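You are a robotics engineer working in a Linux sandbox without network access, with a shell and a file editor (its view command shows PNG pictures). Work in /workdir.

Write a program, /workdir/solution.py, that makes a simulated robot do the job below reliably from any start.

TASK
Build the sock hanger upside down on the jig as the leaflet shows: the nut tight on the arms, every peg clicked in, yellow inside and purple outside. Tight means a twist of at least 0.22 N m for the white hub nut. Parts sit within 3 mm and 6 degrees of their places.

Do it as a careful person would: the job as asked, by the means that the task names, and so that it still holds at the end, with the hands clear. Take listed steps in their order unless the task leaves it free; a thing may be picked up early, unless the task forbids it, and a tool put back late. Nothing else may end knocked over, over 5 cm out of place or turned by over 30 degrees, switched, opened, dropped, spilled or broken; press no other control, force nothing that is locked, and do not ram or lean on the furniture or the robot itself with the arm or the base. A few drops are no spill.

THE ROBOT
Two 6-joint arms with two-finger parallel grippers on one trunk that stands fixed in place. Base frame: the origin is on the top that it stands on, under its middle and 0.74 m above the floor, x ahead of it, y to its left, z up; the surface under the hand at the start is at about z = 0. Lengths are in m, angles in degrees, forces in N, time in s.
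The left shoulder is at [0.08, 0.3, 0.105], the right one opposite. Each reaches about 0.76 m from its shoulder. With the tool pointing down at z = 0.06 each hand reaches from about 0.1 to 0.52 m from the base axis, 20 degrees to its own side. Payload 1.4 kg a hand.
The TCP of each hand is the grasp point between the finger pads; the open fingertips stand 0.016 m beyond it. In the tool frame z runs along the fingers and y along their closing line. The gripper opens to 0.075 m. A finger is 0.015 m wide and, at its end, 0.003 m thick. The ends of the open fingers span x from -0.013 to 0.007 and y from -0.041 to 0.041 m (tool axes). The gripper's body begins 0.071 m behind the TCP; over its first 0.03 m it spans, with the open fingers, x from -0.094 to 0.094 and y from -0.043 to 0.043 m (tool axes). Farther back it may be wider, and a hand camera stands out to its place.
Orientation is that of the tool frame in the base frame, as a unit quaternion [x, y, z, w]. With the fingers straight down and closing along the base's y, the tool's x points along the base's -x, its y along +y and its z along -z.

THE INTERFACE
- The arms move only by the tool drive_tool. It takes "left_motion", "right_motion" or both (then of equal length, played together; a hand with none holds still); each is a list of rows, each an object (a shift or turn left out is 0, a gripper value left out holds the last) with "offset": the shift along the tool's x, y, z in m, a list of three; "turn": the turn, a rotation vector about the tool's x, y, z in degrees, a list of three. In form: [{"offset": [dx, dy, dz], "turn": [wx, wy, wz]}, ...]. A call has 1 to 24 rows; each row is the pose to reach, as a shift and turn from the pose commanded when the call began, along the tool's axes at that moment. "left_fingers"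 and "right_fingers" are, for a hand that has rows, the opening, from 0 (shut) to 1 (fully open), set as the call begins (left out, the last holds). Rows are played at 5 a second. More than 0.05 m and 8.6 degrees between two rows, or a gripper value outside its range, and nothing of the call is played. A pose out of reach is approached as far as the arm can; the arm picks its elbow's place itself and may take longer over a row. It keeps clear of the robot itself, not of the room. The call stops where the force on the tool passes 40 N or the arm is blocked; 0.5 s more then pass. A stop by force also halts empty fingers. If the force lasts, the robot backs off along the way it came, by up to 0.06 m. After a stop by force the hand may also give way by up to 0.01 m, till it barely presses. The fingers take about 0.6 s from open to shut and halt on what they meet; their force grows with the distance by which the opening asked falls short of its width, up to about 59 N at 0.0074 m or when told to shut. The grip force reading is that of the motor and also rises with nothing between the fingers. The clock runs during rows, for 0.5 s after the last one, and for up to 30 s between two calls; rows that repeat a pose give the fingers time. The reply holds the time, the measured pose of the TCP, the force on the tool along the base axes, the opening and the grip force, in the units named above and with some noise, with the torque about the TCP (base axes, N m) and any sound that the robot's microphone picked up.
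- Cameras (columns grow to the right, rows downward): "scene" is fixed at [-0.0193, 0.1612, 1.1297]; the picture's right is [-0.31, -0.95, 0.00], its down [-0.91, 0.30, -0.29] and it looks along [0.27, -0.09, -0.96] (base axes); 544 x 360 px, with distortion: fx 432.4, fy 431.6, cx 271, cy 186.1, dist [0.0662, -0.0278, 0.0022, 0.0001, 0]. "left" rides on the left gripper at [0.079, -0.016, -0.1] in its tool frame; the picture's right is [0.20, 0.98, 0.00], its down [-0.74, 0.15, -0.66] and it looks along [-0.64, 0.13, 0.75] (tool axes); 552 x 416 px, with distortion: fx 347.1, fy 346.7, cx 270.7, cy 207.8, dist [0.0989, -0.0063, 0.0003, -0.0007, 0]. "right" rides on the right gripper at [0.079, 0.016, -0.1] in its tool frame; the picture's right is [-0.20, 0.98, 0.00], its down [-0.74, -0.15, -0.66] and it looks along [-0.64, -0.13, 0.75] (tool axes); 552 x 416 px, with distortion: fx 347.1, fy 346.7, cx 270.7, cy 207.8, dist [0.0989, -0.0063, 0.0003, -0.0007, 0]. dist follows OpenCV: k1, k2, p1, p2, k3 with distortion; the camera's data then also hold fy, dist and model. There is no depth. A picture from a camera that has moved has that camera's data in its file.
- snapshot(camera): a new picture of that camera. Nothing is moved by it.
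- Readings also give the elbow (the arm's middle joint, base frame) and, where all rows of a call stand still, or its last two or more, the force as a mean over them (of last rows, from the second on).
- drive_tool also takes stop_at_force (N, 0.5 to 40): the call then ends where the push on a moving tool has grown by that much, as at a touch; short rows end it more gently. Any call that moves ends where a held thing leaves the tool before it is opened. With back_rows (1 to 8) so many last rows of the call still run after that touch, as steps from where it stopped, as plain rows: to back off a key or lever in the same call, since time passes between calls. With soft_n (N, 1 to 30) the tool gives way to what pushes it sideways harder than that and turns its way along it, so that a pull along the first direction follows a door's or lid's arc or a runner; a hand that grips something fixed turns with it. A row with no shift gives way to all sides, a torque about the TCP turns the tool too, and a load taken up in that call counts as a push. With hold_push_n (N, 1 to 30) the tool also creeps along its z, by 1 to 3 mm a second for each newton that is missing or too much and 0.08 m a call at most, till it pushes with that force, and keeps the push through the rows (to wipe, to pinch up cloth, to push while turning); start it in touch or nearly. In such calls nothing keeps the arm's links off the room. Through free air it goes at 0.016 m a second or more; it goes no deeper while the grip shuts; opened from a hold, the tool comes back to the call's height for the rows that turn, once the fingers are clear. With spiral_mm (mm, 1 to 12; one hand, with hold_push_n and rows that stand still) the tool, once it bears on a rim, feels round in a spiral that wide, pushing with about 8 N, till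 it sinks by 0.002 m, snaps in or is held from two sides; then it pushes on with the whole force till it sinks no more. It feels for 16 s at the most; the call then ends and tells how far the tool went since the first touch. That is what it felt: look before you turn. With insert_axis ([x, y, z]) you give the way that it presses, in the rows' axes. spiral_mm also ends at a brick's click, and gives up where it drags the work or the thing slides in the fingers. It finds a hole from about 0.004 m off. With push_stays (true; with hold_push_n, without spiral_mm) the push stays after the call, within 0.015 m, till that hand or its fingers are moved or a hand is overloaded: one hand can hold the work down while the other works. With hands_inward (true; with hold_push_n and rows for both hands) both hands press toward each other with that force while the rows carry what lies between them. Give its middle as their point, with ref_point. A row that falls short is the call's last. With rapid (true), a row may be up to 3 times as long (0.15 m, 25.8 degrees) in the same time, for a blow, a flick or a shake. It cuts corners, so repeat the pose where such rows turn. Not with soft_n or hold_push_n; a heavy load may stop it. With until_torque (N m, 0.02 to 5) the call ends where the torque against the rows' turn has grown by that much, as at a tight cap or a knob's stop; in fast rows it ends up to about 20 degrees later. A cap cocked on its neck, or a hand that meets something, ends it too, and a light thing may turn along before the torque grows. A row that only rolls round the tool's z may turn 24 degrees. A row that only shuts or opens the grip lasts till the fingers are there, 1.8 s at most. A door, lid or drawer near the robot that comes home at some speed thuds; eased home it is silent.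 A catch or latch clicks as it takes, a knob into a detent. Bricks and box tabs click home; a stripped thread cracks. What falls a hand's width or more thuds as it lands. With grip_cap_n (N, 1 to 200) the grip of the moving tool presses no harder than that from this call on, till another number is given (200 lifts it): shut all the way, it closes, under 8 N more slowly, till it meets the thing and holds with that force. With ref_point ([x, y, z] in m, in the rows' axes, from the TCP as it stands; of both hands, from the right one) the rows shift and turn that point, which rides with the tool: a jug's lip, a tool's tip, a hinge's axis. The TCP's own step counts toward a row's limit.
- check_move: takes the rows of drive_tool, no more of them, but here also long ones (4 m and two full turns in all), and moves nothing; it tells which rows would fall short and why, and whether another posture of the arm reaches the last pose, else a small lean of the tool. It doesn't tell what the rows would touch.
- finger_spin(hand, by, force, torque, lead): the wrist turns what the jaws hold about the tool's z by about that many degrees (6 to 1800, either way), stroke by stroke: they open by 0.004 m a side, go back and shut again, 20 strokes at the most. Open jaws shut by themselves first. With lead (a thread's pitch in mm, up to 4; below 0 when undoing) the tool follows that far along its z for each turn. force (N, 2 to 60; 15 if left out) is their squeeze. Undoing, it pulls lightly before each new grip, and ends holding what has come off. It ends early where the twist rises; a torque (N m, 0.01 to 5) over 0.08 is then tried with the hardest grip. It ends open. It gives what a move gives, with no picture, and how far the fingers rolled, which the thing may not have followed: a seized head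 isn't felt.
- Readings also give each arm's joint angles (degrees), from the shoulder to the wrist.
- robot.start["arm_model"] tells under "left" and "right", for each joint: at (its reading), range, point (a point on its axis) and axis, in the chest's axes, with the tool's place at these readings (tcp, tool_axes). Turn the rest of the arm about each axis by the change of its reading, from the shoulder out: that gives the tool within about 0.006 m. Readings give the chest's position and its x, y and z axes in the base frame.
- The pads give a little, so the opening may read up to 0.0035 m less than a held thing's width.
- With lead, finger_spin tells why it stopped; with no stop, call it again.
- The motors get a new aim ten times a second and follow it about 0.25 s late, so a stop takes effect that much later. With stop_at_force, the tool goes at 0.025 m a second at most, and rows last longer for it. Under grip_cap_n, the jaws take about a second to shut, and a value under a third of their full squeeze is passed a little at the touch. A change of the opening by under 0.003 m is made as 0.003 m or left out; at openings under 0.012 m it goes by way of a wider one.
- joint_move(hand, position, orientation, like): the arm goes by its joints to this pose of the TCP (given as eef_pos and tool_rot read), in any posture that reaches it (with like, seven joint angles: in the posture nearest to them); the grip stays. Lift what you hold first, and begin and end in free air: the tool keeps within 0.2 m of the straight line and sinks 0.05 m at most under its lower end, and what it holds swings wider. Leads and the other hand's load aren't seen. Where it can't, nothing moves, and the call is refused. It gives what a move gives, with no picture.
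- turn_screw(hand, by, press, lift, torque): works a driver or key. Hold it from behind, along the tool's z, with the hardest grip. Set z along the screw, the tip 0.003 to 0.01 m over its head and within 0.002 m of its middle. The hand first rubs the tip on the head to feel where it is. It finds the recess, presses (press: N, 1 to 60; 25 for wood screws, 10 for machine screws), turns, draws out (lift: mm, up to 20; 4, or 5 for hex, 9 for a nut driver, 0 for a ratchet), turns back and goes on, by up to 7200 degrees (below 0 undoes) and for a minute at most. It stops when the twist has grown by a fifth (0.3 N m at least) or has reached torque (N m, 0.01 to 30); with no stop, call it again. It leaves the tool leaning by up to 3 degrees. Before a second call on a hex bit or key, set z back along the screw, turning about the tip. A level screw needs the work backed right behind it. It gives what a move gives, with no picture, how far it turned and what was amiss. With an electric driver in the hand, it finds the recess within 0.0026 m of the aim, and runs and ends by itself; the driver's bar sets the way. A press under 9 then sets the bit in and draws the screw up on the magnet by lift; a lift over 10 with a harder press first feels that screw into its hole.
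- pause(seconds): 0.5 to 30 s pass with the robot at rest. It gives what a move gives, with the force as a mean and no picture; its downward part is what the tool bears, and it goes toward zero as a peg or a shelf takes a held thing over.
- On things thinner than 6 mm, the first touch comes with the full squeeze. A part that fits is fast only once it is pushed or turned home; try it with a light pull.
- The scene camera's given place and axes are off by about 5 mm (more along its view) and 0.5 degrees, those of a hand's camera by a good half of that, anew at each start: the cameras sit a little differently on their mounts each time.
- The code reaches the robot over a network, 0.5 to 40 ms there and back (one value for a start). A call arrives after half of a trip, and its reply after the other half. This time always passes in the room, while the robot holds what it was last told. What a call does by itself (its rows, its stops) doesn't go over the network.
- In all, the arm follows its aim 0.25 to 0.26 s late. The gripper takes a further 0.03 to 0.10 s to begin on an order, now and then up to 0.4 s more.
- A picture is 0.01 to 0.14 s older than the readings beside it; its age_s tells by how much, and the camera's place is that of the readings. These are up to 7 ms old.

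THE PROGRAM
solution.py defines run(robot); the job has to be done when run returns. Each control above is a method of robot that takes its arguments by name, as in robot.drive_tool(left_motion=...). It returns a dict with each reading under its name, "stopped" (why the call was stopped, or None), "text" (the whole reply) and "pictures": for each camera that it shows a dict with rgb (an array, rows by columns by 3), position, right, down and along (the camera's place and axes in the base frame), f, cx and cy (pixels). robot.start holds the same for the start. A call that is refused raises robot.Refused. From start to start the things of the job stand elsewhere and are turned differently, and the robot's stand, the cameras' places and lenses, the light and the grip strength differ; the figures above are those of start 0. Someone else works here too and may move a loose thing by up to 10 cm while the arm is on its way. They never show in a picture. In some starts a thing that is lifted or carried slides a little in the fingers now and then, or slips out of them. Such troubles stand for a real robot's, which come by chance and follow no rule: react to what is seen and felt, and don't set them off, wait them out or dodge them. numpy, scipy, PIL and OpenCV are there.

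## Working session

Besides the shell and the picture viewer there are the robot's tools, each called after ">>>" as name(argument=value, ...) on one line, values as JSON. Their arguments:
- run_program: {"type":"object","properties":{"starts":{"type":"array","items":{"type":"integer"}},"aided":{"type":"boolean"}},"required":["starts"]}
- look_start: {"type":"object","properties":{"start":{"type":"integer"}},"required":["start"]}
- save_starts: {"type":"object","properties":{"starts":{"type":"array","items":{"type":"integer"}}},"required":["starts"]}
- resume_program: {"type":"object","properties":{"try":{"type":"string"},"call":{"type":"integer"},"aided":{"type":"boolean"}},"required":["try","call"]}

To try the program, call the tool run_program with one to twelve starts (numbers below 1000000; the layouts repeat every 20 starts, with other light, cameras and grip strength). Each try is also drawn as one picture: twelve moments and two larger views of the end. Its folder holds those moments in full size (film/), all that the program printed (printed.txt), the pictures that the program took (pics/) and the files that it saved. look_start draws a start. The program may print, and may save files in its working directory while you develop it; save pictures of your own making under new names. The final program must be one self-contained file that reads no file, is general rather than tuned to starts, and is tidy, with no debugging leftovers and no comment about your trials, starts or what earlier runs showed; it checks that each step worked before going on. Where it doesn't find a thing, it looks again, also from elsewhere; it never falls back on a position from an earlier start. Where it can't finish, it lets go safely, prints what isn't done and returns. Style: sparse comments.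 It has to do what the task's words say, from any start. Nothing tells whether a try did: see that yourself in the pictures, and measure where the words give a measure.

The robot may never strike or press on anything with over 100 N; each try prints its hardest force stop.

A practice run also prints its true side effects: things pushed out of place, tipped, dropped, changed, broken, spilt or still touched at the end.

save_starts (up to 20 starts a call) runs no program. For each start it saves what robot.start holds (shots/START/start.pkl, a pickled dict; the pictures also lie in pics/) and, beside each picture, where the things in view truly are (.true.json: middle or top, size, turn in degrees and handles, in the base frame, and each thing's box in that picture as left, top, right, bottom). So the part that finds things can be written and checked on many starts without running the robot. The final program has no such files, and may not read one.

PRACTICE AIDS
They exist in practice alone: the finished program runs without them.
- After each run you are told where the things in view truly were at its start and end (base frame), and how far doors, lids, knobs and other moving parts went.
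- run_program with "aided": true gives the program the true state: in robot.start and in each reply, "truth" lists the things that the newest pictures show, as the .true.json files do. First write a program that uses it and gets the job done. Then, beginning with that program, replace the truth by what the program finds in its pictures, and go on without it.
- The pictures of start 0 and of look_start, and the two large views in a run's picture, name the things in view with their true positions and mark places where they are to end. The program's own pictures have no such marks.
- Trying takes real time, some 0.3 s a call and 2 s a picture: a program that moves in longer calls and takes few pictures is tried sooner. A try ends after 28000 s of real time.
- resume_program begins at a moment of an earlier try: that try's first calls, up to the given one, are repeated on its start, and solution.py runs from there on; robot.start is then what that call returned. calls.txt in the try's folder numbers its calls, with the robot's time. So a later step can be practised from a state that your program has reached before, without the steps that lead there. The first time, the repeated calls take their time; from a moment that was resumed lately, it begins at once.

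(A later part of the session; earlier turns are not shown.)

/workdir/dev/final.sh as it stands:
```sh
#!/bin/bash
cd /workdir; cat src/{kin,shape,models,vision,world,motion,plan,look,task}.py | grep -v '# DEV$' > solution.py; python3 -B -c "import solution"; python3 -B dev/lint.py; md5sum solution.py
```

```bash
cd /workdir && cat src/plan.py src/look.py
```

```text
# ---------------------------------------------------------------- planning

Grasp = namedtuple("Grasp", "tool width cost entry opening", defaults=(None, None))
Move = namedtuple("Move", "hand grasp seat cost stops")
Drag = namedtuple("Drag", "hand start shift cost")

PAD = np.array([-0.003, 0.0, 0.006])
GAPE, LET_GO, HOVER, NEARLY_SHUT = 0.014, 0.01, 0.012, 0.004
REGRASP_COST = 3.0


class Seat(namedtuple("Seat", "holder local depth final steady", defaults=(False, True))):
    """A place for a part, in the axes of the thing that takes it, and how deep it goes in."""

    @property
    def pose(self):
        return self.holder.pose @ self.local


def pinches(point, closing, inward, leans, width, cost=0.0, floor=-100.0):
    """Grasps at a point (mm), leaning about the closing line, with the fingers above a floor."""
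    for lean, flip in itertools.product(leans, (1, -1)):
        z = about(closing, lean) @ inward
        T = frame(z, flip * np.cross(closing, z), np.divide(point, 1000)) @ pose(None, -PAD)
        lowest = apply(T, FINGER_RINGS[:2].reshape(-1, 3) / 1000)[:, 2].min()
        yield Grasp(shifted(T, UP * max(floor / 1000 - lowest, 0)), width / 1000, cost)


def lying_pinches(rest, point, closing, leans, width, floor):
    """Grasps from above on a part that lies on its side."""
    point = 1000 * apply(rest, np.divide(point, 1000))
    for grasp in pinches(point, closing, -UP, leans, width, 1.0, floor):
        yield grasp._replace(tool=inv(rest) @ grasp.tool)


def hub_grasps():
    for yaw in range(0, 180, 15):
        yield from pinches((0, 0, 28), direction(yaw), -UP, range(-70, 71, 10), 15.5, floor=15)
    for yaw in range(30, 360, 60):
        out = direction(yaw)
        yield from pinches(35 * out + 5.5 * UP, UP, -out, range(-45, 46, 15), 11.1, 0.3)
    for x in (-13, 0, 13):
        yield from pinches((x, 0, -13), direction(90), UP, range(-45, 46, 15), 12, 0.6)
    yield from pinches((14, 0, -42), direction(90), UP, range(-105, 106, 15), 5.5, 1.2)


def arm_grasps():
    leans = range(-50, 51, 10)
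    for x in (40, 56, 76, 100):
        for grasp in pinches((x, 0, 0), direction(90), -UP, leans, 14, ((x - 48) / 40) ** 2, 2.5):
            yield grasp._replace(cost=grasp.cost + 0.6 * (grasp.tool[0, 0] > 0))
    for x in (0, 106):
        yield from pinches((x, 0, 0), direction(90), -UP, leans, 14, 2.0, 2.5)
    for x, roll in itertools.product((5, 56, 100), (90, 180, 270)):
        z, width = (10, 10) if x < 22 and roll != 180 else (7.5, 14.5)
        yield from lying_pinches(ARM.resting(roll, 0), (x, 0, z), direction(90), leans, width, 6)


def nut_grasps():
    for yaw in range(0, 180, 15):
        yield from pinches((0, 0, 0), direction(yaw), -UP, range(-70, 71, 10), 34.4, floor=6.5)
        yield from pinches((0, 0, 0), direction(yaw + 7), -UP, range(-25, 26, 10), 34.4, 1.5, 12)
        yield from pinches((0, 0, 2), direction(yaw), UP, range(-90, 91, 15), 54, 1.0)


def peg_grasps():
    grasps = [*pinches((0, 0, 36), direction(90), -UP, range(-60, 61, 10), 11.8, 0.2),
              *pinches((0, 0, 34), direction(0), -UP, range(-60, 61, 10), 15.5)]
    leans = (-44, -40, -34, -28, -15, 0, 15, 28, 34, 40, 44)
    for tilt, roll, width in ((90, 0, 15.5), (94, 90, 11.8), (90, 180, 15.5), (94, 270, 11.8)):
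        grasps += lying_pinches(PEG.resting(tilt, roll), (0, 0, 33), direction(0), leans, width, 2)
    for grasp in grasps:
        seen_end_on = grasp.tool[2, 0] > 0.2
        yield grasp._replace(cost=grasp.cost + 1.5 * seen_end_on)


@functools.lru_cache(maxsize=None)
def grasps_of(kind):
    def fits(grasp):
        jaws = hand_shape("left", math.ceil(grasp.width * 500 + 1) * 2)
        return jaws.clearance(apply(inv(grasp.tool), kind.shape.probes), 0.01) > 0

    make = {HUB: hub_grasps, ARM: arm_grasps, NUT: nut_grasps, PEG: peg_grasps}[kind]
    return [grasp._replace(entry=grasp.tool, opening=grasp.width + GAPE)
            for grasp in make() if fits(grasp)]


def awkwardness(hand, poses, depths, tools):
    """Cost of every grasp at every pose, infinite where the arm can't come, lift and leave."""
    tools = np.asarray(poses)[:, None] @ np.asarray(tools)
    costs = np.full(tools.shape[:2], np.inf, np.float32)
    low = np.array([(0.099, 0, -0.084, 1), (-0.099, 0.047, -0.059, 1), (-0.099, -0.047, -0.059, 1)])
    likely = (tools[..., 2, 2] < -0.3) & ((tools[..., 2, :] @ low.T).min(-1) > 0.002)
    tools, lifted, backed = tools[likely], tools[likely], tools[likely]
    lifted[:, 2, 3] += np.asarray(depths)[np.nonzero(likely)[0]] + HOVER
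    backed[:, :3, 3] -= STANDOFF * tools[:, :3, 2]
    q, room = hand.solve(np.array([tools, lifted, backed]))
    room, lean = room.min(0), np.degrees(np.arccos(-tools[:, 2, 2].clip(-1, 1)))
    strain = (lean / 35) ** 2 + ((q[0, :, 4] - 90) / 45) ** 2 + (q[0, :, 5] / 200) ** 2
    costs[likely] = np.where(room > 4, strain + 6 / room.clip(1), np.inf)
    return costs


class Planner:
    """Chooses hand, grasp and seat for a part, by way of rests on the table where needed."""

    def __init__(self, hands, part, shunned=()):
        self.part, self.world, self.shunned = part, hands[0].world, shunned
        self.held = part.parent in hands
        self.hands = [part.parent, part.parent.other] if self.held else hands
        self.grasps = grasps_of(part.kind)
        if self.held:
            tool, width = inv(part.local), part.parent.posture.opening
            self.grasps = [Grasp(tool, width, 0.0, tool, width), *self.grasps]
        self.rooms = [Room(hand, [part]) for hand in self.hands]
        self.origin = Seat(part, np.eye(4), self.world.sunk(part), False)

    def workable(self, room, seat, grasp):
        tool, opening = seat.pose @ grasp.tool, grasp.width + LET_GO
        if seat is self.origin:
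            tool, opening = seat.pose @ grasp.entry, grasp.opening
        lifted = shifted(tool, UP * (seat.depth + HOVER))
        poses = [tool, lifted, *(shifted(tool, -d * tool[:3, 2]) for d in (STANDOFF / 2, STANDOFF))]
        margin = -0.001 if self.held and grasp is self.grasps[0] else 0.0015
        return all(room.pose_clearance(T, opening, False) > margin for T in poses)

    def skewed(self, count=8000):
        """Grasps that come at the part askew, so that it turns into line as the fingers shut."""
        T, rng, shape = self.part.pose, self.world.rng, self.part.kind.shape
        plain = [grasp for grasp in self.grasps if (T @ grasp.tool)[2, 2] < -0.4]
        plain = [plain[k] for k in rng.integers(len(plain), size=count)]
        skews = rng.uniform(-1, 1, (count, 7)) * rng.uniform(0.1, 1, (count, 1)) ** 0.5
        grasps = []
        for grasp, (yaw, sway, lean, x, y, z, gape) in zip(plain, skews):
            tool = grasp.tool @ spun(np.eye(4), (0, 1, 0), 6 * lean, PAD)
            entry, pivot = T @ tool, apply(T @ tool, (0, 0, 0.01))
            entry = spun(entry, np.cross(entry[:3, 1], UP), 25 * sway, pivot)
            entry = spun(entry, UP, 50 * yaw, pivot)
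            out = pose(None, (0.004 * x, 0, -0.005 * abs(z)))
            cost = grasp.cost / 2 + 2 + 2 * (yaw ** 2 + 2 * sway ** 2 + z ** 2)
            grasps.append(Grasp(tool @ out, grasp.width, cost,
                                inv(T) @ entry @ out @ flat(0, 0.008 * y, 0, 0),
                                min(grasp.opening + 0.03 * abs(yaw) + 0.006 * gape, WIDE_OPEN)))
        found = []
        for hand, room in zip(self.hands, self.rooms):
            costs = awkwardness(hand, [T], [self.origin.depth], [g.entry for g in grasps])[0]
            costs += [grasp.cost for grasp in grasps]
            costs[~room.sift(T @ [g.entry for g in grasps], GAPE)] = np.inf
            usable = (grasps[k] for k in np.argsort(costs)[:min(np.isfinite(costs).sum(), 1500)]
                      if hand.shape(grasps[k].opening - 0.002).clearance(
                          apply(inv(grasps[k].entry), shape.probes), 0.01) > 0.002
                      and self.workable(room, self.origin, grasps[k]))
            found += itertools.islice(usable, 25)
        return found

    def plan(self, seats):
        """The next move on the cheapest way to one of the final seats, or None."""
        seats = [self.origin, *seats]
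        final = np.array([seat.final for seat in seats])
        poses, depths = [seat.pose for seat in seats], [seat.depth for seat in seats]
        tools, _, _, entries, _ = zip(*self.grasps)
        costs = np.array([np.vstack([awkwardness(hand, poses[:1], depths, entries),
                                     awkwardness(hand, poses[1:], depths[1:], tools)])
                          for hand in self.hands])
        costs[:, final] *= 1.5
        effort = np.array([[grasp.cost + 2 * sum(
            hand is other and gap(grasp.entry, bad.entry)[1] < 12 for other, bad in self.shunned)
            for grasp in self.grasps] for hand in self.hands], np.float32)[:, None]
        checked, anew = set(), effort.copy()
        if self.held:
            costs[:, 0], checked = np.inf, {(0, 0, 0)}
            costs[0, 0, 0], anew[..., 0] = 0, np.inf
        for _ in range(400):
            left = np.where(final, 0, np.inf).astype(np.float32)
            for _ in range(3):
                onward = (costs + left[:, None]).min(1, keepdims=True) + anew
                left = np.minimum(left, (costs + onward).min((0, 2)) + REGRASP_COST)
                left[0] = np.inf
            totals = costs[:, :1] + effort + costs + left[:, None]
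            h, s, g = np.unravel_index(totals.argmin(), totals.shape)
            if np.isinf(totals[h, s, g]):
                return None
            move = self.hands[h], self.grasps[g], seats[s], totals[h, s, g]
            touches = [(h, 0, g), (h, s, g)]
            while not final[s] and len(touches) < 10:
                totals, here = costs[:, s:s + 1] + anew + costs + left[:, None], s
                h, s, g = np.unravel_index(totals.argmin(), totals.shape)
                touches += [(h, here, g), (h, s, g)]
            if all(self._holds(touch, seats, costs, checked) for touch in touches):
                return Move(*move, [seats[s] for _, s, _ in touches[2::2]])
        return None

    def _holds(self, touch, seats, costs, checked):
        """Check a grasp for collisions; if it fails, weed out more of those at the same seat."""
        h, s, g = touch
        others = [k for k in np.argsort(costs[h, s]) if (h, s, k) not in checked]
        for k in [g, *others[:len(seats) // 100]]:
            if (h, s, k) not in checked and np.isfinite(costs[h, s, k]):
                checked.add((h, s, k))
                if not self.workable(self.rooms[h], seats[s], self.grasps[k]):
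                    costs[h, s, k] = np.inf
            if np.isfinite(costs[touch]):
                return True
        return False

    def rests(self, attitudes=None):
        """Free places where the part can be put down to be taken anew."""
        world, kind, room = self.world, self.part.kind, self.rooms[0]
        yaws = range(0, 360, 30)
        seats = [Seat(world.tray, flat(*np.divide(hole, 1000), yaw), STEM / 1000)
                 for hole in world.free_holes() if kind is PEG and not attitudes for yaw in yaws]
        radius = kind.shape.radius + 0.02
        column = Shape([lathe([(1000 * radius, 3), (1000 * radius, 100)], n=10)], step=2)
        feet = [hand.foot for hand in self.hands]
        tops = np.array([world.support(SPOTS + radius * direction(yaw)) for yaw in yaws])
        near = abs(np.linalg.norm(SPOTS[:, None] - feet, axis=2).min(1) - 0.36) < 0.19
        level = (SPOTS + np.outer(tops[0], UP))[near & (tops.std(0) < 1e-6) & world.on_table(SPOTS)]
        spots = []
        for spot in world.rng.permutation(level):
            if (all(np.linalg.norm(spot - other) > 0.07 for other in spots)
                    and room.clearance(column, pose(None, spot)) > 0):
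                spots.append(spot)
        back = inv(world.jig.pose)
        return seats + [Seat(world.jig, back @ flat(*spot, yaw) @ rest, 0.0, steady=not attitudes)
                        for spot in spots for rest in attitudes or kind.steady
                        for yaw in (yaws[:1] if kind is NUT and rest[2, 2] > 0.9 else yaws)]

    def rest_at(self, seats):
        move = self.plan([seat._replace(final=True) for seat in seats])
        return move and move._replace(seat=move.seat._replace(final=False))

    def unload(self, stops=()):
        """A move that puts the held part down, if need be in a way that it can't stay in."""
        T = self.part.pose
        lowest = apply(T, self.part.kind.shape.corners)[:, 2].min()
        T = shifted(T, -np.append(self.part.centre[:2], lowest))
        return self.rest_at([*stops, *self.rests()]) or self.rest_at(self.rests([T]))

    def roll_over(self):
        """A move that stands an overturned arm on an edge, from which it tips towards upright."""
        _, sideways, upright = self.part.pose[2, :3]
        if self.part.kind is not ARM or upright > 3 * abs(sideways):
            return None
        roll = 33 if upright > -0.3 else 123
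        move = self.rest_at(self.rests([shifted(ARM.resting(tilt, 0), 0.006 * UP)
                                        for tilt in (roll, -roll)]))
        if move is None:
            return self.rest_at(self.rests())
        return move._replace(seat=move.seat._replace(local=shifted(move.seat.local, -0.006 * UP)))

    def best(self, goals, stops=()):
        move = self.plan(goals)
        if move is None or move.cost > REGRASP_COST + 5:
            seats = [*goals, *stops, *self.rests()]
            move = self.plan(seats) or move
            if not self.held and (move is None or len(self.shunned) > 1):
                self.grasps = self.grasps + self.skewed()
                move = self.plan(seats) or move
        return move

    def presses(self, hand, count=8000):
        """Random tool poses with the shut fingertips on the part's top."""
        part, rng, shape = self.part, self.world.rng, self.part.kind.shape
        spots = []
        for x in np.arange(-0.05, 0.051, 0.01) * (part.kind is ARM):
            plumb = part.top + x * part.pose[:3, 0] - np.outer(np.arange(0, 0.05, 0.001), UP)
            spots.append(plumb[shape.distance(apply(inv(part.pose), plumb)).clip(0.0005).argmin()])
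        yaw, tips = heading(part.centre - hand.foot), hand.shape(0).corners
        tools = np.array([
            pose(about(direction(yaw + 90), -lean) @ about(direction(yaw), sway))
            @ downward((0, 0, 0), yaw + roll)
            for lean, sway, roll in rng.uniform((-45, -45, -125), (70, 45, 125), (count, 3))])
        tips = apply_each(tools, tips[tips[:, 2] > 0])
        lowest = np.exp((tips[..., 2:].min(1, keepdims=True) - tips[..., 2:]) / 0.0005)
        tools[:, :3, 3] = rng.choice(spots, count) - (tips * lowest).sum(1) / lowest.sum(1)
        return tools

    def drags(self, hand, room):
        """The straight strokes along which a hand that presses on the part can draw it."""
        part, presses = self.part, self.presses(hand)
        for rise in (0.0, 0.02):
            presses = presses[room.sift(flat(0, 0, rise, 0) @ presses, 0)]
        for yaw in range(0, 360, 15):
            starts, shifts = presses, [0.02 * UP, 0 * UP]
            for shift in np.outer(np.arange(0.015, 0.2, 0.015), direction(yaw)):
                starts = starts[room.sift(pose(None, shift) @ starts, 0)]
                shifts.append(shift)
                usable = (T for T in starts[np.argsort(starts[:, 2, 2])[:20]] if all(
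                    room.pose_clearance(shifted(T, d), 0) > 0.003 for d in reversed(shifts)))
                blocked = room.clearance(part.kind.shape, shifted(part.pose, shift + 0.004 * UP))
                if blocked < 0 or (start := next(usable, None)) is None:
                    break
                reach = np.linalg.norm(part.centre + shift - hand.foot)
                if self.world.on_table(part.centre + shift):
                    yield Drag(hand, start, shift, 40 * abs(reach - 0.35) + 3 / (len(shifts) - 2))

    def drag(self, least_length):
        """A stroke that draws a part which can't be gripped to a handier place, or None."""
        options = []
        for hand, room in zip(self.hands, self.rooms):
            for drag in self.drags(hand, room):
                seat = Seat(self.part, pose(None, drag.shift @ self.part.pose[:3, :3]), 0.0)
                costs = awkwardness(hand, [seat.pose], [0], [g.tool for g in self.grasps])[0]
                grips = sum(np.isfinite(costs[k]) and self.workable(room, seat, self.grasps[k])
                            for k in np.argsort(costs)[:12])
                if grips or np.linalg.norm(drag.shift) > least_length:
                    options.append(drag._replace(cost=drag.cost - 3 * math.sqrt(grips)))
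        return min(options, key=lambda drag: drag.cost, default=None)


def next_pair(hands, parts, places):
    """Match parts to places, and return the match for the place that is hardest to reach."""
    world, grasps = hands[0].world, grasps_of(parts[0].kind)
    tools = [grasp.tool for grasp in grasps]
    picks = np.array([awkwardness(hand, [part.pose for part in parts],
                                  [world.sunk(part) for part in parts], tools) for hand in hands])
    picks += [grasp.cost for grasp in grasps]
    puts = np.array([[awkwardness(hand, [seat.pose for seat in place],
                                  [seat.depth for seat in place], tools).min(0)
                      for place in places] for hand in hands])
    hardness = puts.min((0, 2)).clip(0, 20)
    apart = picks.min((0, 2)).clip(0, 20)[:, None] + hardness + REGRASP_COST
    costs = np.minimum((picks[:, :, None] + puts[:, None]).min((0, 3)), apart)
    costs += 0.01 * np.outer(picks.min((0, 2)).clip(0, 20), hardness)
    p, s = max(zip(*linear_sum_assignment(costs)), key=lambda pair: hardness[pair[1]])
    return parts[p], places[s]


# ------------------------------------------------------------ looking about

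# Azimuth towards the middle, radius, height, lean and roll of the tool.
SWEEP = [(0, 0.24, 0.2, 25, 0), (35, 0.24, 0.2, 25, 0), (65, 0.24, 0.2, 25, 0),
         (65, 0.2, 0.16, 5, 20), (65, 0.18, 0.16, 3, -85), (35, 0.24, 0.16, 5, -30),
         (10, 0.24, 0.16, 5, 60), (-20, 0.24, 0.16, 5, 0), (-35, 0.24, 0.2, 25, 0),
         (-70, 0.22, 0.18, 15, 0), (-65, 0.18, 0.16, 3, 85)]


class Lookout:
    """Moves the hand cameras to where things can be found and measured."""

    def __init__(self, world, hands):
        self.world, self.hands, self.gazes = world, hands, []

    def survey(self):
        world = self.world
        views = [View(hand.robot.start["pictures"][hand.side], hand) for hand in self.hands]
        for hand in self.hands:
            hand.slide(shifted(spun(hand.pose, (0, 1, 0), -12, hand.pose[:3, 3]), (-0.03, 0, 0.05)))
            hand.resync()
        for offset in (0, 12, -12):
            for hand, (azimuth, radius, z, lean, roll) in itertools.product(self.hands, SWEEP):
                yaw = -(azimuth + offset) * SIDE[hand.side]
                T = downward(hand.foot + radius * direction(yaw) + z * UP, yaw, lean)
                hand.travel(inverse(hand.side, T @ flat(0, 0, 0, roll * SIDE[hand.side]))[0],
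                            NEARLY_SHUT)
                views.append(hand.picture())
            world.survey(sorted(views, key=lambda view: view.hand.side))
            DEV.pop('fits', None)  # DEV
            if world.jig.known and world.tray.known and world.leaflet.known:
                return
            views = views[:2]
        raise Setback("the jig, the tray or the leaflet was not found")

    def look(self, hand):
        view = hand.picture()
        self.world.update(view)
        note("look", view)  # DEV
        return view

    def viewpoints(self, hand, spot):
        """Tool poses that have the spot in view ahead of the fingertips, with their cost."""
        yaw = heading(spot - hand.foot)
        eye, ray = hand.camera.local[:3, 3], hand.camera.local[:3, :3] @ unit((0, -0.36, 1))
        turns = np.array([
            about(direction(yaw + 90), -lean) @ about(direction(yaw), sway)
            @ downward(spot, yaw + roll)[:3, :3] for lean in range(-30, 76, 15)
            for sway in range(-40, 41, 20) for roll in (-100, -50, 0, 50, 100)])
        before = [gaze for aim, gaze in self.gazes[-6:] if np.linalg.norm(aim - spot) < 0.05]
        stale = sum(np.exp(-np.square(turns @ ray - gaze @ ray).sum(1) / 0.15)
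                    + 0.6 * np.exp(-np.square(turns - gaze).sum((1, 2)) / 2) for gaze in before)
        lowest = 0.06 if self.world.hub.known and self.world.block.known else 0.125
        for distance in (0.2, 0.25, 0.31, 0.38, 0.46):
            tools = np.array([pose(R, spot - R @ (eye + distance * ray)) for R in turns])
            q, room = hand.solve(tools)
            costs = 10 * distance + stale + 2 * (turns @ ray)[:, 2]
            costs += span(q - hand.posture.joints)
            costs += 4 * np.linalg.norm(spot - hand.foot)
            for k in np.flatnonzero((room > 5) & (tools[:, 2, 3] > lowest)):
                yield costs[k], hand, tools[k]

    def look_at(self, spot, size, thing=None, hands=None):
        hands = hands or self.hands
        rooms = {hand: Room(hand) for hand in hands}
        others = [t for t in self.world.present() if t is not thing and t.parent not in hands]
        marks = spot + np.vstack([ring(0, 0, 0, 0.01, 4), ring(0, 0, 0, size, 8)])
        options = sorted((option for hand in hands for option in self.viewpoints(hand, spot)),
                         key=lambda option: option[0])
        usable = []
        for cost, hand, T in options:
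            if len(usable) > 2 and cost > min(option[0] for option in usable):
                break
            shown = hand.sees(T, marks) & ~screened((T @ hand.camera.local)[:3, 3], marks, others)
            if rooms[hand].pose_clearance(T) > 0.015:
                usable.append((cost + 6 * (1 - shown.mean()), hand, T))
        for _, hand, T in sorted(usable, key=lambda option: option[0])[:3]:
            self.gazes.append((spot, T[:3, :3]))
            with contextlib.suppress(Setback):
                hand.travel(T, None if hand.load else NEARLY_SHUT)
                return self.look(hand)
        return None

    def sight(self, thing, hands=None):
        """Measure a thing from close by."""
        for attempt in range(4):
            size = min(thing.kind.shape.radius, 0.035)
            view = self.look_at((thing.centre + thing.top) / 2, size, thing, hands)
            if not thing.known or view and thing.seen_in is view:
                return thing.known
            if attempt or not view:
                hands = None
        return False

    def search(self, parts, looks):
        for _ in range(looks):
            if part := next((part for part in parts if not part.known), None):
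                spot = self.world.likely_spot(part)
                note("search", part, spot)  # DEV
                self.look_at(spot, part.kind.shape.radius + 0.015)

    def calibrate(self):
        """Show each hand a well-known thing from several sides."""
        world = self.world
        marks = [thing for thing in (*world.arms, *world.pegs) if thing.seen_in]
        for hand in self.hands:
            def handiness(mark):
                company = sum(np.linalg.norm(mark.centre - other.centre) < 0.15 for other in marks)
                return 0.02 * min(company, 4) - abs(np.linalg.norm(mark.centre - hand.foot) - 0.36)

            mark = max([*marks, world.jig], key=handiness)
            for _ in range(5):
                self.look_at(mark.top, 0.02, mark, [hand])
```

```bash
cd /workdir && dev/final.sh && wc -l solution.py && grep -n "DEV\|note(" solution.py | head; head -40 solution.py; cp solution.py final_a.py; df -h /workdir | tail -1; free -m
```

```text
undefined []
unused ['run']
unused attrs set()
_add_solid {'edges'}
2625 lines
8d3b4dfdd2b87d2800fcd48b179ee557  solution.py
2624 solution.py
"""Builds the sock hanger upside down on its jig: hub, arms, nut, yellow pegs, purple pegs.

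Edge models of all things are fitted to the hand cameras' pictures. One filter learns from these
fits both where the things are and how far each arm's true pose lies off its readings.
"""
import contextlib
import functools
import itertools
import math
from collections import namedtuple

import cv2
import numpy as np
from scipy.optimize import linear_sum_assignment
from scipy.sparse.csgraph import dijkstra
from scipy.spatial.transform import Rotation

UP = np.array([0.0, 0.0, 1.0])
SIDE = {"left": 1.0, "right": -1.0}


# ---------------------------------------------------------------- geometry

def unit(v):
    v = np.asarray(v, float)
    return v / (np.linalg.norm(v) + 1e-12)


def wrap(deg, period=360.0):
    return (deg + period / 2) % period - period / 2


def rotation(vec):
    return cv2.Rodrigues(np.asarray(vec, float))[0]


def rotvec(R):
    return Rotation.from_matrix(R).as_rotvec()


/dev/vda        252G   13G   70G  15% /
               total        used        free      shared  buff/cache   available
Mem:            3984         411        3460          13         368        3573
Swap:              0           0           0
```

>>> run_program(starts=[120,122,125,127,129,132])

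```text
start 120: the program ran to its end; ended at 3076 s after 1921 calls; force stops 1, the hardest at 174 N; side effects: none; picture: runs/034_start120/film.png
truly, at the start (base frame, m): hanger hub middle [0.376, -0.387, 0.029], turned 163.0 degrees; hanger arm middle [0.1, 0.109, 0.008], turned 26.0 degrees; hanger arm middle [0.329, 0.235, 0.008], turned 178.0 degrees; hanger arm middle [0.3, 0.304, 0.008], turned -22.0 degrees; hanger arm middle [0.316, 0.483, 0.008], turned 88.0 degrees; hanger arm middle [0.494, 0.342, 0.008], turned -86.0 degrees; yellow hanger peg middle [0.275, -0.24, 0.037], turned -90.0 degrees; yellow hanger peg middle [0.227, -0.29, 0.037], turned -90.0 degrees; yellow hanger peg middle [0.275, -0.34, 0.037], turned -90.0 degrees; yellow hanger peg middle [0.323, -0.24, 0.037], turned -90.0 degrees; yellow hanger peg middle [0.323, -0.29, 0.037], turned -90.0 degrees; purple hanger peg middle [0.227, -0.24, 0.037], turned -90.0 degrees; purple hanger peg middle [0.227, -0.34, 0.037], turned -90.0 degrees; purple hanger peg middle [0.275, -0.19, 0.037], turned -90.0 degrees; purple hanger peg middle [0.275, -0.29, 0.037], turned -90.0 degrees; purple hanger peg middle [0.323, -0.19, 0.037], turned -90.0 degrees
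truly, at the end (base frame, m): hanger hub middle [0.34, 0.049, 0.062], turned 90.0 degrees; hanger arm middle [0.339, 0.127, 0.078], turned 90.0 degrees; hanger arm middle [0.274, 0.088, 0.078], turned 150.0 degrees; hanger arm middle [0.34, -0.028, 0.078], turned -90.0 degrees; hanger arm middle [0.407, 0.011, 0.078], turned -29.0 degrees; hanger arm middle [0.273, 0.011, 0.078], turned -151.0 degrees; hanger arm middle [0.406, 0.088, 0.078], turned 31.0 degrees; white hub nut middle [0.34, 0.049, 0.096], turned 113.0 degrees; yellow hanger peg middle [0.339, 0.13, 0.106], turned -90.0 degrees; yellow hanger peg middle [0.271, 0.09, 0.106], turned -30.0 degrees; yellow hanger peg middle [0.41, 0.009, 0.106], turned -27.0 degrees; yellow hanger peg middle [0.409, 0.089, 0.106], turned -148.0 degrees; yellow hanger peg middle [0.34, -0.031, 0.106], turned -89.0 degrees; purple hanger peg middle [0.448, 0.113, 0.106], turned 31.0 degrees; purple hanger peg middle [0.231, 0.113, 0.107], turned -30.0 degrees; purple hanger peg middle [0.45, -0.014, 0.107], turned 147.0 degrees
The sock hanger is built, true to 1.4 mm.

start 122: the program ran to its end; ended at 2168 s after 1395 calls; force stops 0; side effects: none; picture: runs/034_start122/film.png
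truly, at the start (base frame, m): hanger hub middle [0.495, -0.245, 0.056], turned -90.0 degrees; hanger arm middle [0.245, 0.248, 0.008], turned 80.0 degrees; hanger arm middle [0.215, 0.014, 0.008], turned -140.0 degrees; hanger arm middle [0.438, 0.224, 0.008], turned 135.0 degrees; hanger arm middle [0.353, 0.213, 0.008], turned 80.0 degrees; hanger arm middle [0.443, 0.415, 0.008], turned 16.0 degrees; hanger arm middle [0.573, 0.316, 0.008], turned -111.0 degrees; white hub nut middle [0.459, -0.44, 0.011], turned 70.0 degrees; yellow hanger peg middle [0.277, -0.24, 0.037], turned -90.0 degrees; yellow hanger peg middle [0.325, -0.29, 0.037], turned -90.0 degrees; yellow hanger peg middle [0.277, -0.34, 0.037], turned -90.0 degrees; yellow hanger peg middle [0.325, -0.39, 0.037], turned -90.0 degrees; yellow hanger peg middle [0.373, -0.29, 0.037], turned -90.0 degrees; yellow hanger peg middle [0.373, -0.34, 0.037], turned -90.0 degrees; purple hanger peg middle [0.277, -0.29, 0.037], turned -90.0 degrees; purple hanger peg middle [0.277, -0.39, 0.037], turned -90.0 degrees
truly, at the end (base frame, m): hanger hub middle [0.39, 0.0, 0.062], turned -90.0 degrees; hanger arm middle [0.456, 0.039, 0.078], turned 31.0 degrees; hanger arm middle [0.39, -0.076, 0.078], turned -90.0 degrees; hanger arm middle [0.323, 0.038, 0.078], turned 151.0 degrees; hanger arm middle [0.389, 0.077, 0.078], turned 90.0 degrees; hanger arm middle [0.456, -0.038, 0.078], turned -29.0 degrees; hanger arm middle [0.323, -0.038, 0.078], turned -150.0 degrees; white hub nut middle [0.39, 0.0, 0.096], turned 132.0 degrees; yellow hanger peg middle [0.321, -0.04, 0.106], turned -150.0 degrees; yellow hanger peg middle [0.459, -0.039, 0.106], turned -29.0 degrees; yellow hanger peg middle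 [0.39, -0.079, 0.106], turned -90.0 degrees; yellow hanger peg middle [0.459, 0.041, 0.107], turned 32.0 degrees; yellow hanger peg middle [0.389, 0.081, 0.106], turned -88.0 degrees; yellow hanger peg middle [0.32, 0.039, 0.106], turned -29.0 degrees; purple hanger peg middle [0.389, 0.127, 0.107], turned -90.0 degrees; purple hanger peg middle [0.281, -0.063, 0.107], turned 30.0 degrees
The sock hanger is built, true to 1.4 mm.

start 125: the program ran to its end; ended at 1980 s after 1284 calls; force stops 0; side effects: none; picture: runs/034_start125/film.png
truly, at the start (base frame, m): hanger hub middle [0.395, -0.145, 0.056], turned -90.0 degrees; hanger arm middle [0.134, 0.287, 0.008], turned -96.0 degrees; hanger arm middle [0.105, 0.43, 0.008], turned 164.0 degrees; hanger arm middle [0.456, 0.228, 0.008], turned 80.0 degrees; hanger arm middle [0.262, 0.397, 0.008], turned -163.0 degrees; hanger arm middle [0.492, 0.422, 0.008], turned -166.0 degrees; hanger arm middle [0.39, 0.458, 0.008], turned -94.0 degrees; white hub nut middle [0.439, -0.283, 0.011], turned 136.0 degrees; yellow hanger peg middle [0.225, -0.19, 0.037], turned -90.0 degrees; yellow hanger peg middle [0.177, -0.24, 0.037], turned -90.0 degrees; yellow hanger peg middle [0.225, -0.29, 0.037], turned -90.0 degrees; yellow hanger peg middle [0.273, -0.19, 0.037], turned -90.0 degrees; yellow hanger peg middle [0.273, -0.24, 0.037], turned -90.0 degrees; purple hanger peg middle [0.177, -0.19, 0.037], turned -90.0 degrees; purple hanger peg middle [0.177, -0.29, 0.037], turned -90.0 degrees; purple hanger peg middle [0.225, -0.14, 0.037], turned -90.0 degrees
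truly, at the end (base frame, m): hanger hub middle [0.29, 0.1, 0.062], turned -90.0 degrees; hanger arm middle [0.357, 0.138, 0.078], turned 30.0 degrees; hanger arm middle [0.291, 0.024, 0.078], turned -89.0 degrees; hanger arm middle [0.357, 0.061, 0.078], turned -30.0 degrees; hanger arm middle [0.224, 0.062, 0.078], turned -149.0 degrees; hanger arm middle [0.224, 0.138, 0.078], turned 151.0 degrees; hanger arm middle [0.291, 0.177, 0.078], turned 90.0 degrees; white hub nut middle [0.29, 0.1, 0.096], turned -179.0 degrees; yellow hanger peg middle [0.291, 0.18, 0.106], turned -90.0 degrees; yellow hanger peg middle [0.36, 0.14, 0.106], turned 29.0 degrees; yellow hanger peg middle [0.221, 0.06, 0.106], turned -149.0 degrees; yellow hanger peg middle [0.221, 0.14, 0.106], turned -29.0 degrees; yellow hanger peg middle [0.291, 0.02, 0.106], turned -89.0 degrees; yellow hanger peg middle [0.36, 0.059, 0.106], turned -29.0 degrees; purple hanger peg middle [0.399, 0.163, 0.106], turned 30.0 degrees; purple hanger peg middle [0.4, 0.037, 0.106], turned -28.0 degrees
The sock hanger is built, true to 1.3 mm.

start 127: the program ran to its end; ended at 2028 s after 1313 calls; force stops 0; side effects: none; picture: runs/034_start127/film.png
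truly, at the start (base frame, m): hanger hub middle [0.524, -0.078, 0.041], turned -130.0 degrees; hanger arm middle [0.191, 0.523, 0.008], turned 95.0 degrees; hanger arm middle [0.319, 0.293, 0.008], turned 23.0 degrees; hanger arm middle [0.156, 0.066, 0.008], turned 64.0 degrees; hanger arm middle [0.242, 0.44, 0.008], turned -75.0 degrees; hanger arm middle [0.389, 0.437, 0.008], turned -82.0 degrees; hanger arm middle [0.482, 0.346, 0.008], turned 0.0 degrees; white hub nut middle [0.528, -0.29, 0.011], turned -3.0 degrees; yellow hanger peg middle [0.227, -0.14, 0.037], turned -90.0 degrees; yellow hanger peg middle [0.275, -0.19, 0.037], turned -90.0 degrees; yellow hanger peg middle [0.227, -0.24, 0.037], turned -90.0 degrees; yellow hanger peg middle [0.275, -0.29, 0.037], turned -90.0 degrees; yellow hanger peg middle [0.323, -0.19, 0.037], turned -90.0 degrees; yellow hanger peg middle [0.323, -0.24, 0.037], turned -90.0 degrees; purple hanger peg middle [0.227, -0.19, 0.037], turned -90.0 degrees; purple hanger peg middle [0.227, -0.29, 0.037], turned -90.0 degrees
truly, at the end (base frame, m): hanger hub middle [0.34, 0.1, 0.062], turned 90.0 degrees; hanger arm middle [0.34, 0.023, 0.078], turned -90.0 degrees; hanger arm middle [0.406, 0.138, 0.078], turned 30.0 degrees; hanger arm middle [0.274, 0.139, 0.078], turned 150.0 degrees; hanger arm middle [0.341, 0.176, 0.078], turned 90.0 degrees; hanger arm middle [0.273, 0.062, 0.078], turned -150.0 degrees; hanger arm middle [0.407, 0.061, 0.078], turned -30.0 degrees; white hub nut middle [0.34, 0.1, 0.096], turned 49.0 degrees; yellow hanger peg middle [0.341, 0.18, 0.106], turned -91.0 degrees; yellow hanger peg middle [0.271, 0.061, 0.106], turned -149.0 degrees; yellow hanger peg middle [0.409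, 0.14, 0.106], turned 29.0 degrees; yellow hanger peg middle [0.409, 0.06, 0.106], turned -29.0 degrees; yellow hanger peg middle [0.271, 0.141, 0.106], turned -30.0 degrees; yellow hanger peg middle [0.34, 0.02, 0.106], turned -90.0 degrees; purple hanger peg middle [0.449, 0.163, 0.106], turned 30.0 degrees; purple hanger peg middle [0.23, 0.038, 0.107], turned -151.0 degrees
The sock hanger is built, true to 1.4 mm.

start 129: the program ran to its end; ended at 2526 s after 1514 calls; force stops 0; side effects: none; picture: runs/034_start129/film.png
truly, at the start (base frame, m): hanger hub middle [0.183, -0.238, 0.041], turned 47.0 degrees; hanger arm middle [0.533, 0.587, 0.008], turned 167.0 degrees; hanger arm middle [0.643, 0.494, 0.008], turned -110.0 degrees; hanger arm middle [0.622, 0.308, 0.008], turned 139.0 degrees; hanger arm middle [0.335, 0.501, 0.008], turned 108.0 degrees; hanger arm middle [0.725, 0.23, 0.008], turned -141.0 degrees; hanger arm middle [0.782, 0.352, 0.008], turned 55.0 degrees; white hub nut middle [0.086, -0.146, 0.011], turned -43.0 degrees; yellow hanger peg middle [0.203, 0.094, 0.037], turned -135.0 degrees; yellow hanger peg middle [0.202, 0.025, 0.037], turned -135.0 degrees; yellow hanger peg middle [0.132, 0.023, 0.037], turned -135.0 degrees; yellow hanger peg middle [0.131, -0.046, 0.037], turned -135.0 degrees; yellow hanger peg middle [0.235, -0.009, 0.037], turned -135.0 degrees; yellow hanger peg middle [0.2, -0.045, 0.037], turned -135.0 degrees; purple hanger peg middle [0.168, 0.059, 0.037], turned -135.0 degrees; purple hanger peg middle [0.097, -0.012, 0.037], turned -135.0 degrees
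truly, at the end (base frame, m): hanger hub middle [0.453, 0.184, 0.062], turned -135.0 degrees; hanger arm middle [0.398, 0.13, 0.078], turned -135.0 degrees; hanger arm middle [0.507, 0.238, 0.078], turned 45.0 degrees; hanger arm middle [0.379, 0.203, 0.078], turned 166.0 degrees; hanger arm middle [0.434, 0.258, 0.078], turned 105.0 degrees; hanger arm middle [0.472, 0.109, 0.078], turned -76.0 degrees; hanger arm middle [0.527, 0.164, 0.078], turned -14.0 degrees; white hub nut middle [0.453, 0.184, 0.096], turned -63.0 degrees; yellow hanger peg middle [0.396, 0.127, 0.106], turned -135.0 degrees; yellow hanger peg middle [0.433, 0.261, 0.106], turned -75.0 degrees; yellow hanger peg middle [0.376, 0.204, 0.106], turned -15.0 degrees; yellow hanger peg middle [0.53, 0.164, 0.106], turned -16.0 degrees; yellow hanger peg middle [0.473, 0.106, 0.106], turned -76.0 degrees; yellow hanger peg middle [0.509, 0.24, 0.106], turned -135.0 degrees; purple hanger peg middle [0.363, 0.095, 0.106], turned -136.0 degrees; purple hanger peg middle [0.331, 0.215, 0.106], turned -15.0 degrees
The sock hanger is built, true to 1.6 mm.

start 132: the program ran to its end; ended at 1961 s after 1280 calls; force stops 0; side effects: none; picture: runs/034_start132/film.png
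truly, at the start (base frame, m): hanger hub middle [0.163, 0.217, 0.041], turned -79.0 degrees; hanger arm middle [0.182, 0.289, 0.008], turned 113.0 degrees; hanger arm middle [0.348, 0.585, 0.008], turned -134.0 degrees; hanger arm middle [0.448, 0.496, 0.008], turned -80.0 degrees; hanger arm middle [0.087, 0.494, 0.008], turned -30.0 degrees; hanger arm middle [0.51, 0.521, 0.008], turned -95.0 degrees; white hub nut middle [0.515, -0.148, 0.011], turned 139.0 degrees; yellow hanger peg middle [0.277, 0.01, 0.037], turned -90.0 degrees; yellow hanger peg middle [0.325, -0.04, 0.037], turned -90.0 degrees; yellow hanger peg middle [0.277, -0.09, 0.037], turned -90.0 degrees; yellow hanger peg middle [0.325, -0.14, 0.037], turned -90.0 degrees; yellow hanger peg middle [0.373, -0.04, 0.037], turned -90.0 degrees; yellow hanger peg middle [0.373, -0.09, 0.037], turned -90.0 degrees; purple hanger peg middle [0.277, -0.04, 0.037], turned -90.0 degrees; purple hanger peg middle [0.277, -0.14, 0.037], turned -90.0 degrees; purple hanger peg middle [0.325, 0.01, 0.037], turned -90.0 degrees
truly, at the end (base frame, m): hanger hub middle [0.391, 0.25, 0.062], turned 90.0 degrees; hanger arm middle [0.39, 0.327, 0.078], turned 90.0 degrees; hanger arm middle [0.324, 0.212, 0.078], turned -150.0 degrees; hanger arm middle [0.458, 0.211, 0.078], turned -30.0 degrees; hanger arm middle [0.458, 0.288, 0.078], turned 29.0 degrees; hanger arm middle [0.391, 0.173, 0.078], turned -90.0 degrees; hanger arm middle [0.323, 0.288, 0.078], turned 150.0 degrees; white hub nut middle [0.391, 0.25, 0.096], turned -169.0 degrees; yellow hanger peg middle [0.39, 0.33, 0.106], turned -91.0 degrees; yellow hanger peg middle [0.321, 0.211, 0.106], turned -151.0 degrees; yellow hanger peg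 middle [0.321, 0.29, 0.106], turned -29.0 degrees; yellow hanger peg middle [0.461, 0.289, 0.106], turned 29.0 degrees; yellow hanger peg middle [0.391, 0.17, 0.106], turned -90.0 degrees; yellow hanger peg middle [0.46, 0.21, 0.106], turned -30.0 degrees; purple hanger peg middle [0.281, 0.312, 0.106], turned -28.0 degrees; purple hanger peg middle [0.5, 0.187, 0.106], turned -29.0 degrees
The sock hanger is built, true to 2.0 mm.
```

```bash
cd /workdir; ls runs/034_start120 | head; head -5 runs/034_start120/calls.txt; grep -n -i "force\|stop" runs/034_start120/calls.txt | head; cat runs/034_start120/printed.txt | cut -c1-300; ls runs/034_start120/pics | wc -l; ls runs/034_start120/pics | head -5
```

```text
calls.txt
film
film.png
pics
printed.txt
solution.py
1 2.0 s drive_tool
2 2.8 s joint_move
3 4.7 s drive_tool
4 5.4 s joint_move
5 7.8 s drive_tool
The sock hanger is built, true to 1.4 mm.
786
000_left.json
000_left.png
000_right.json
000_right.png
000_scene.json
```

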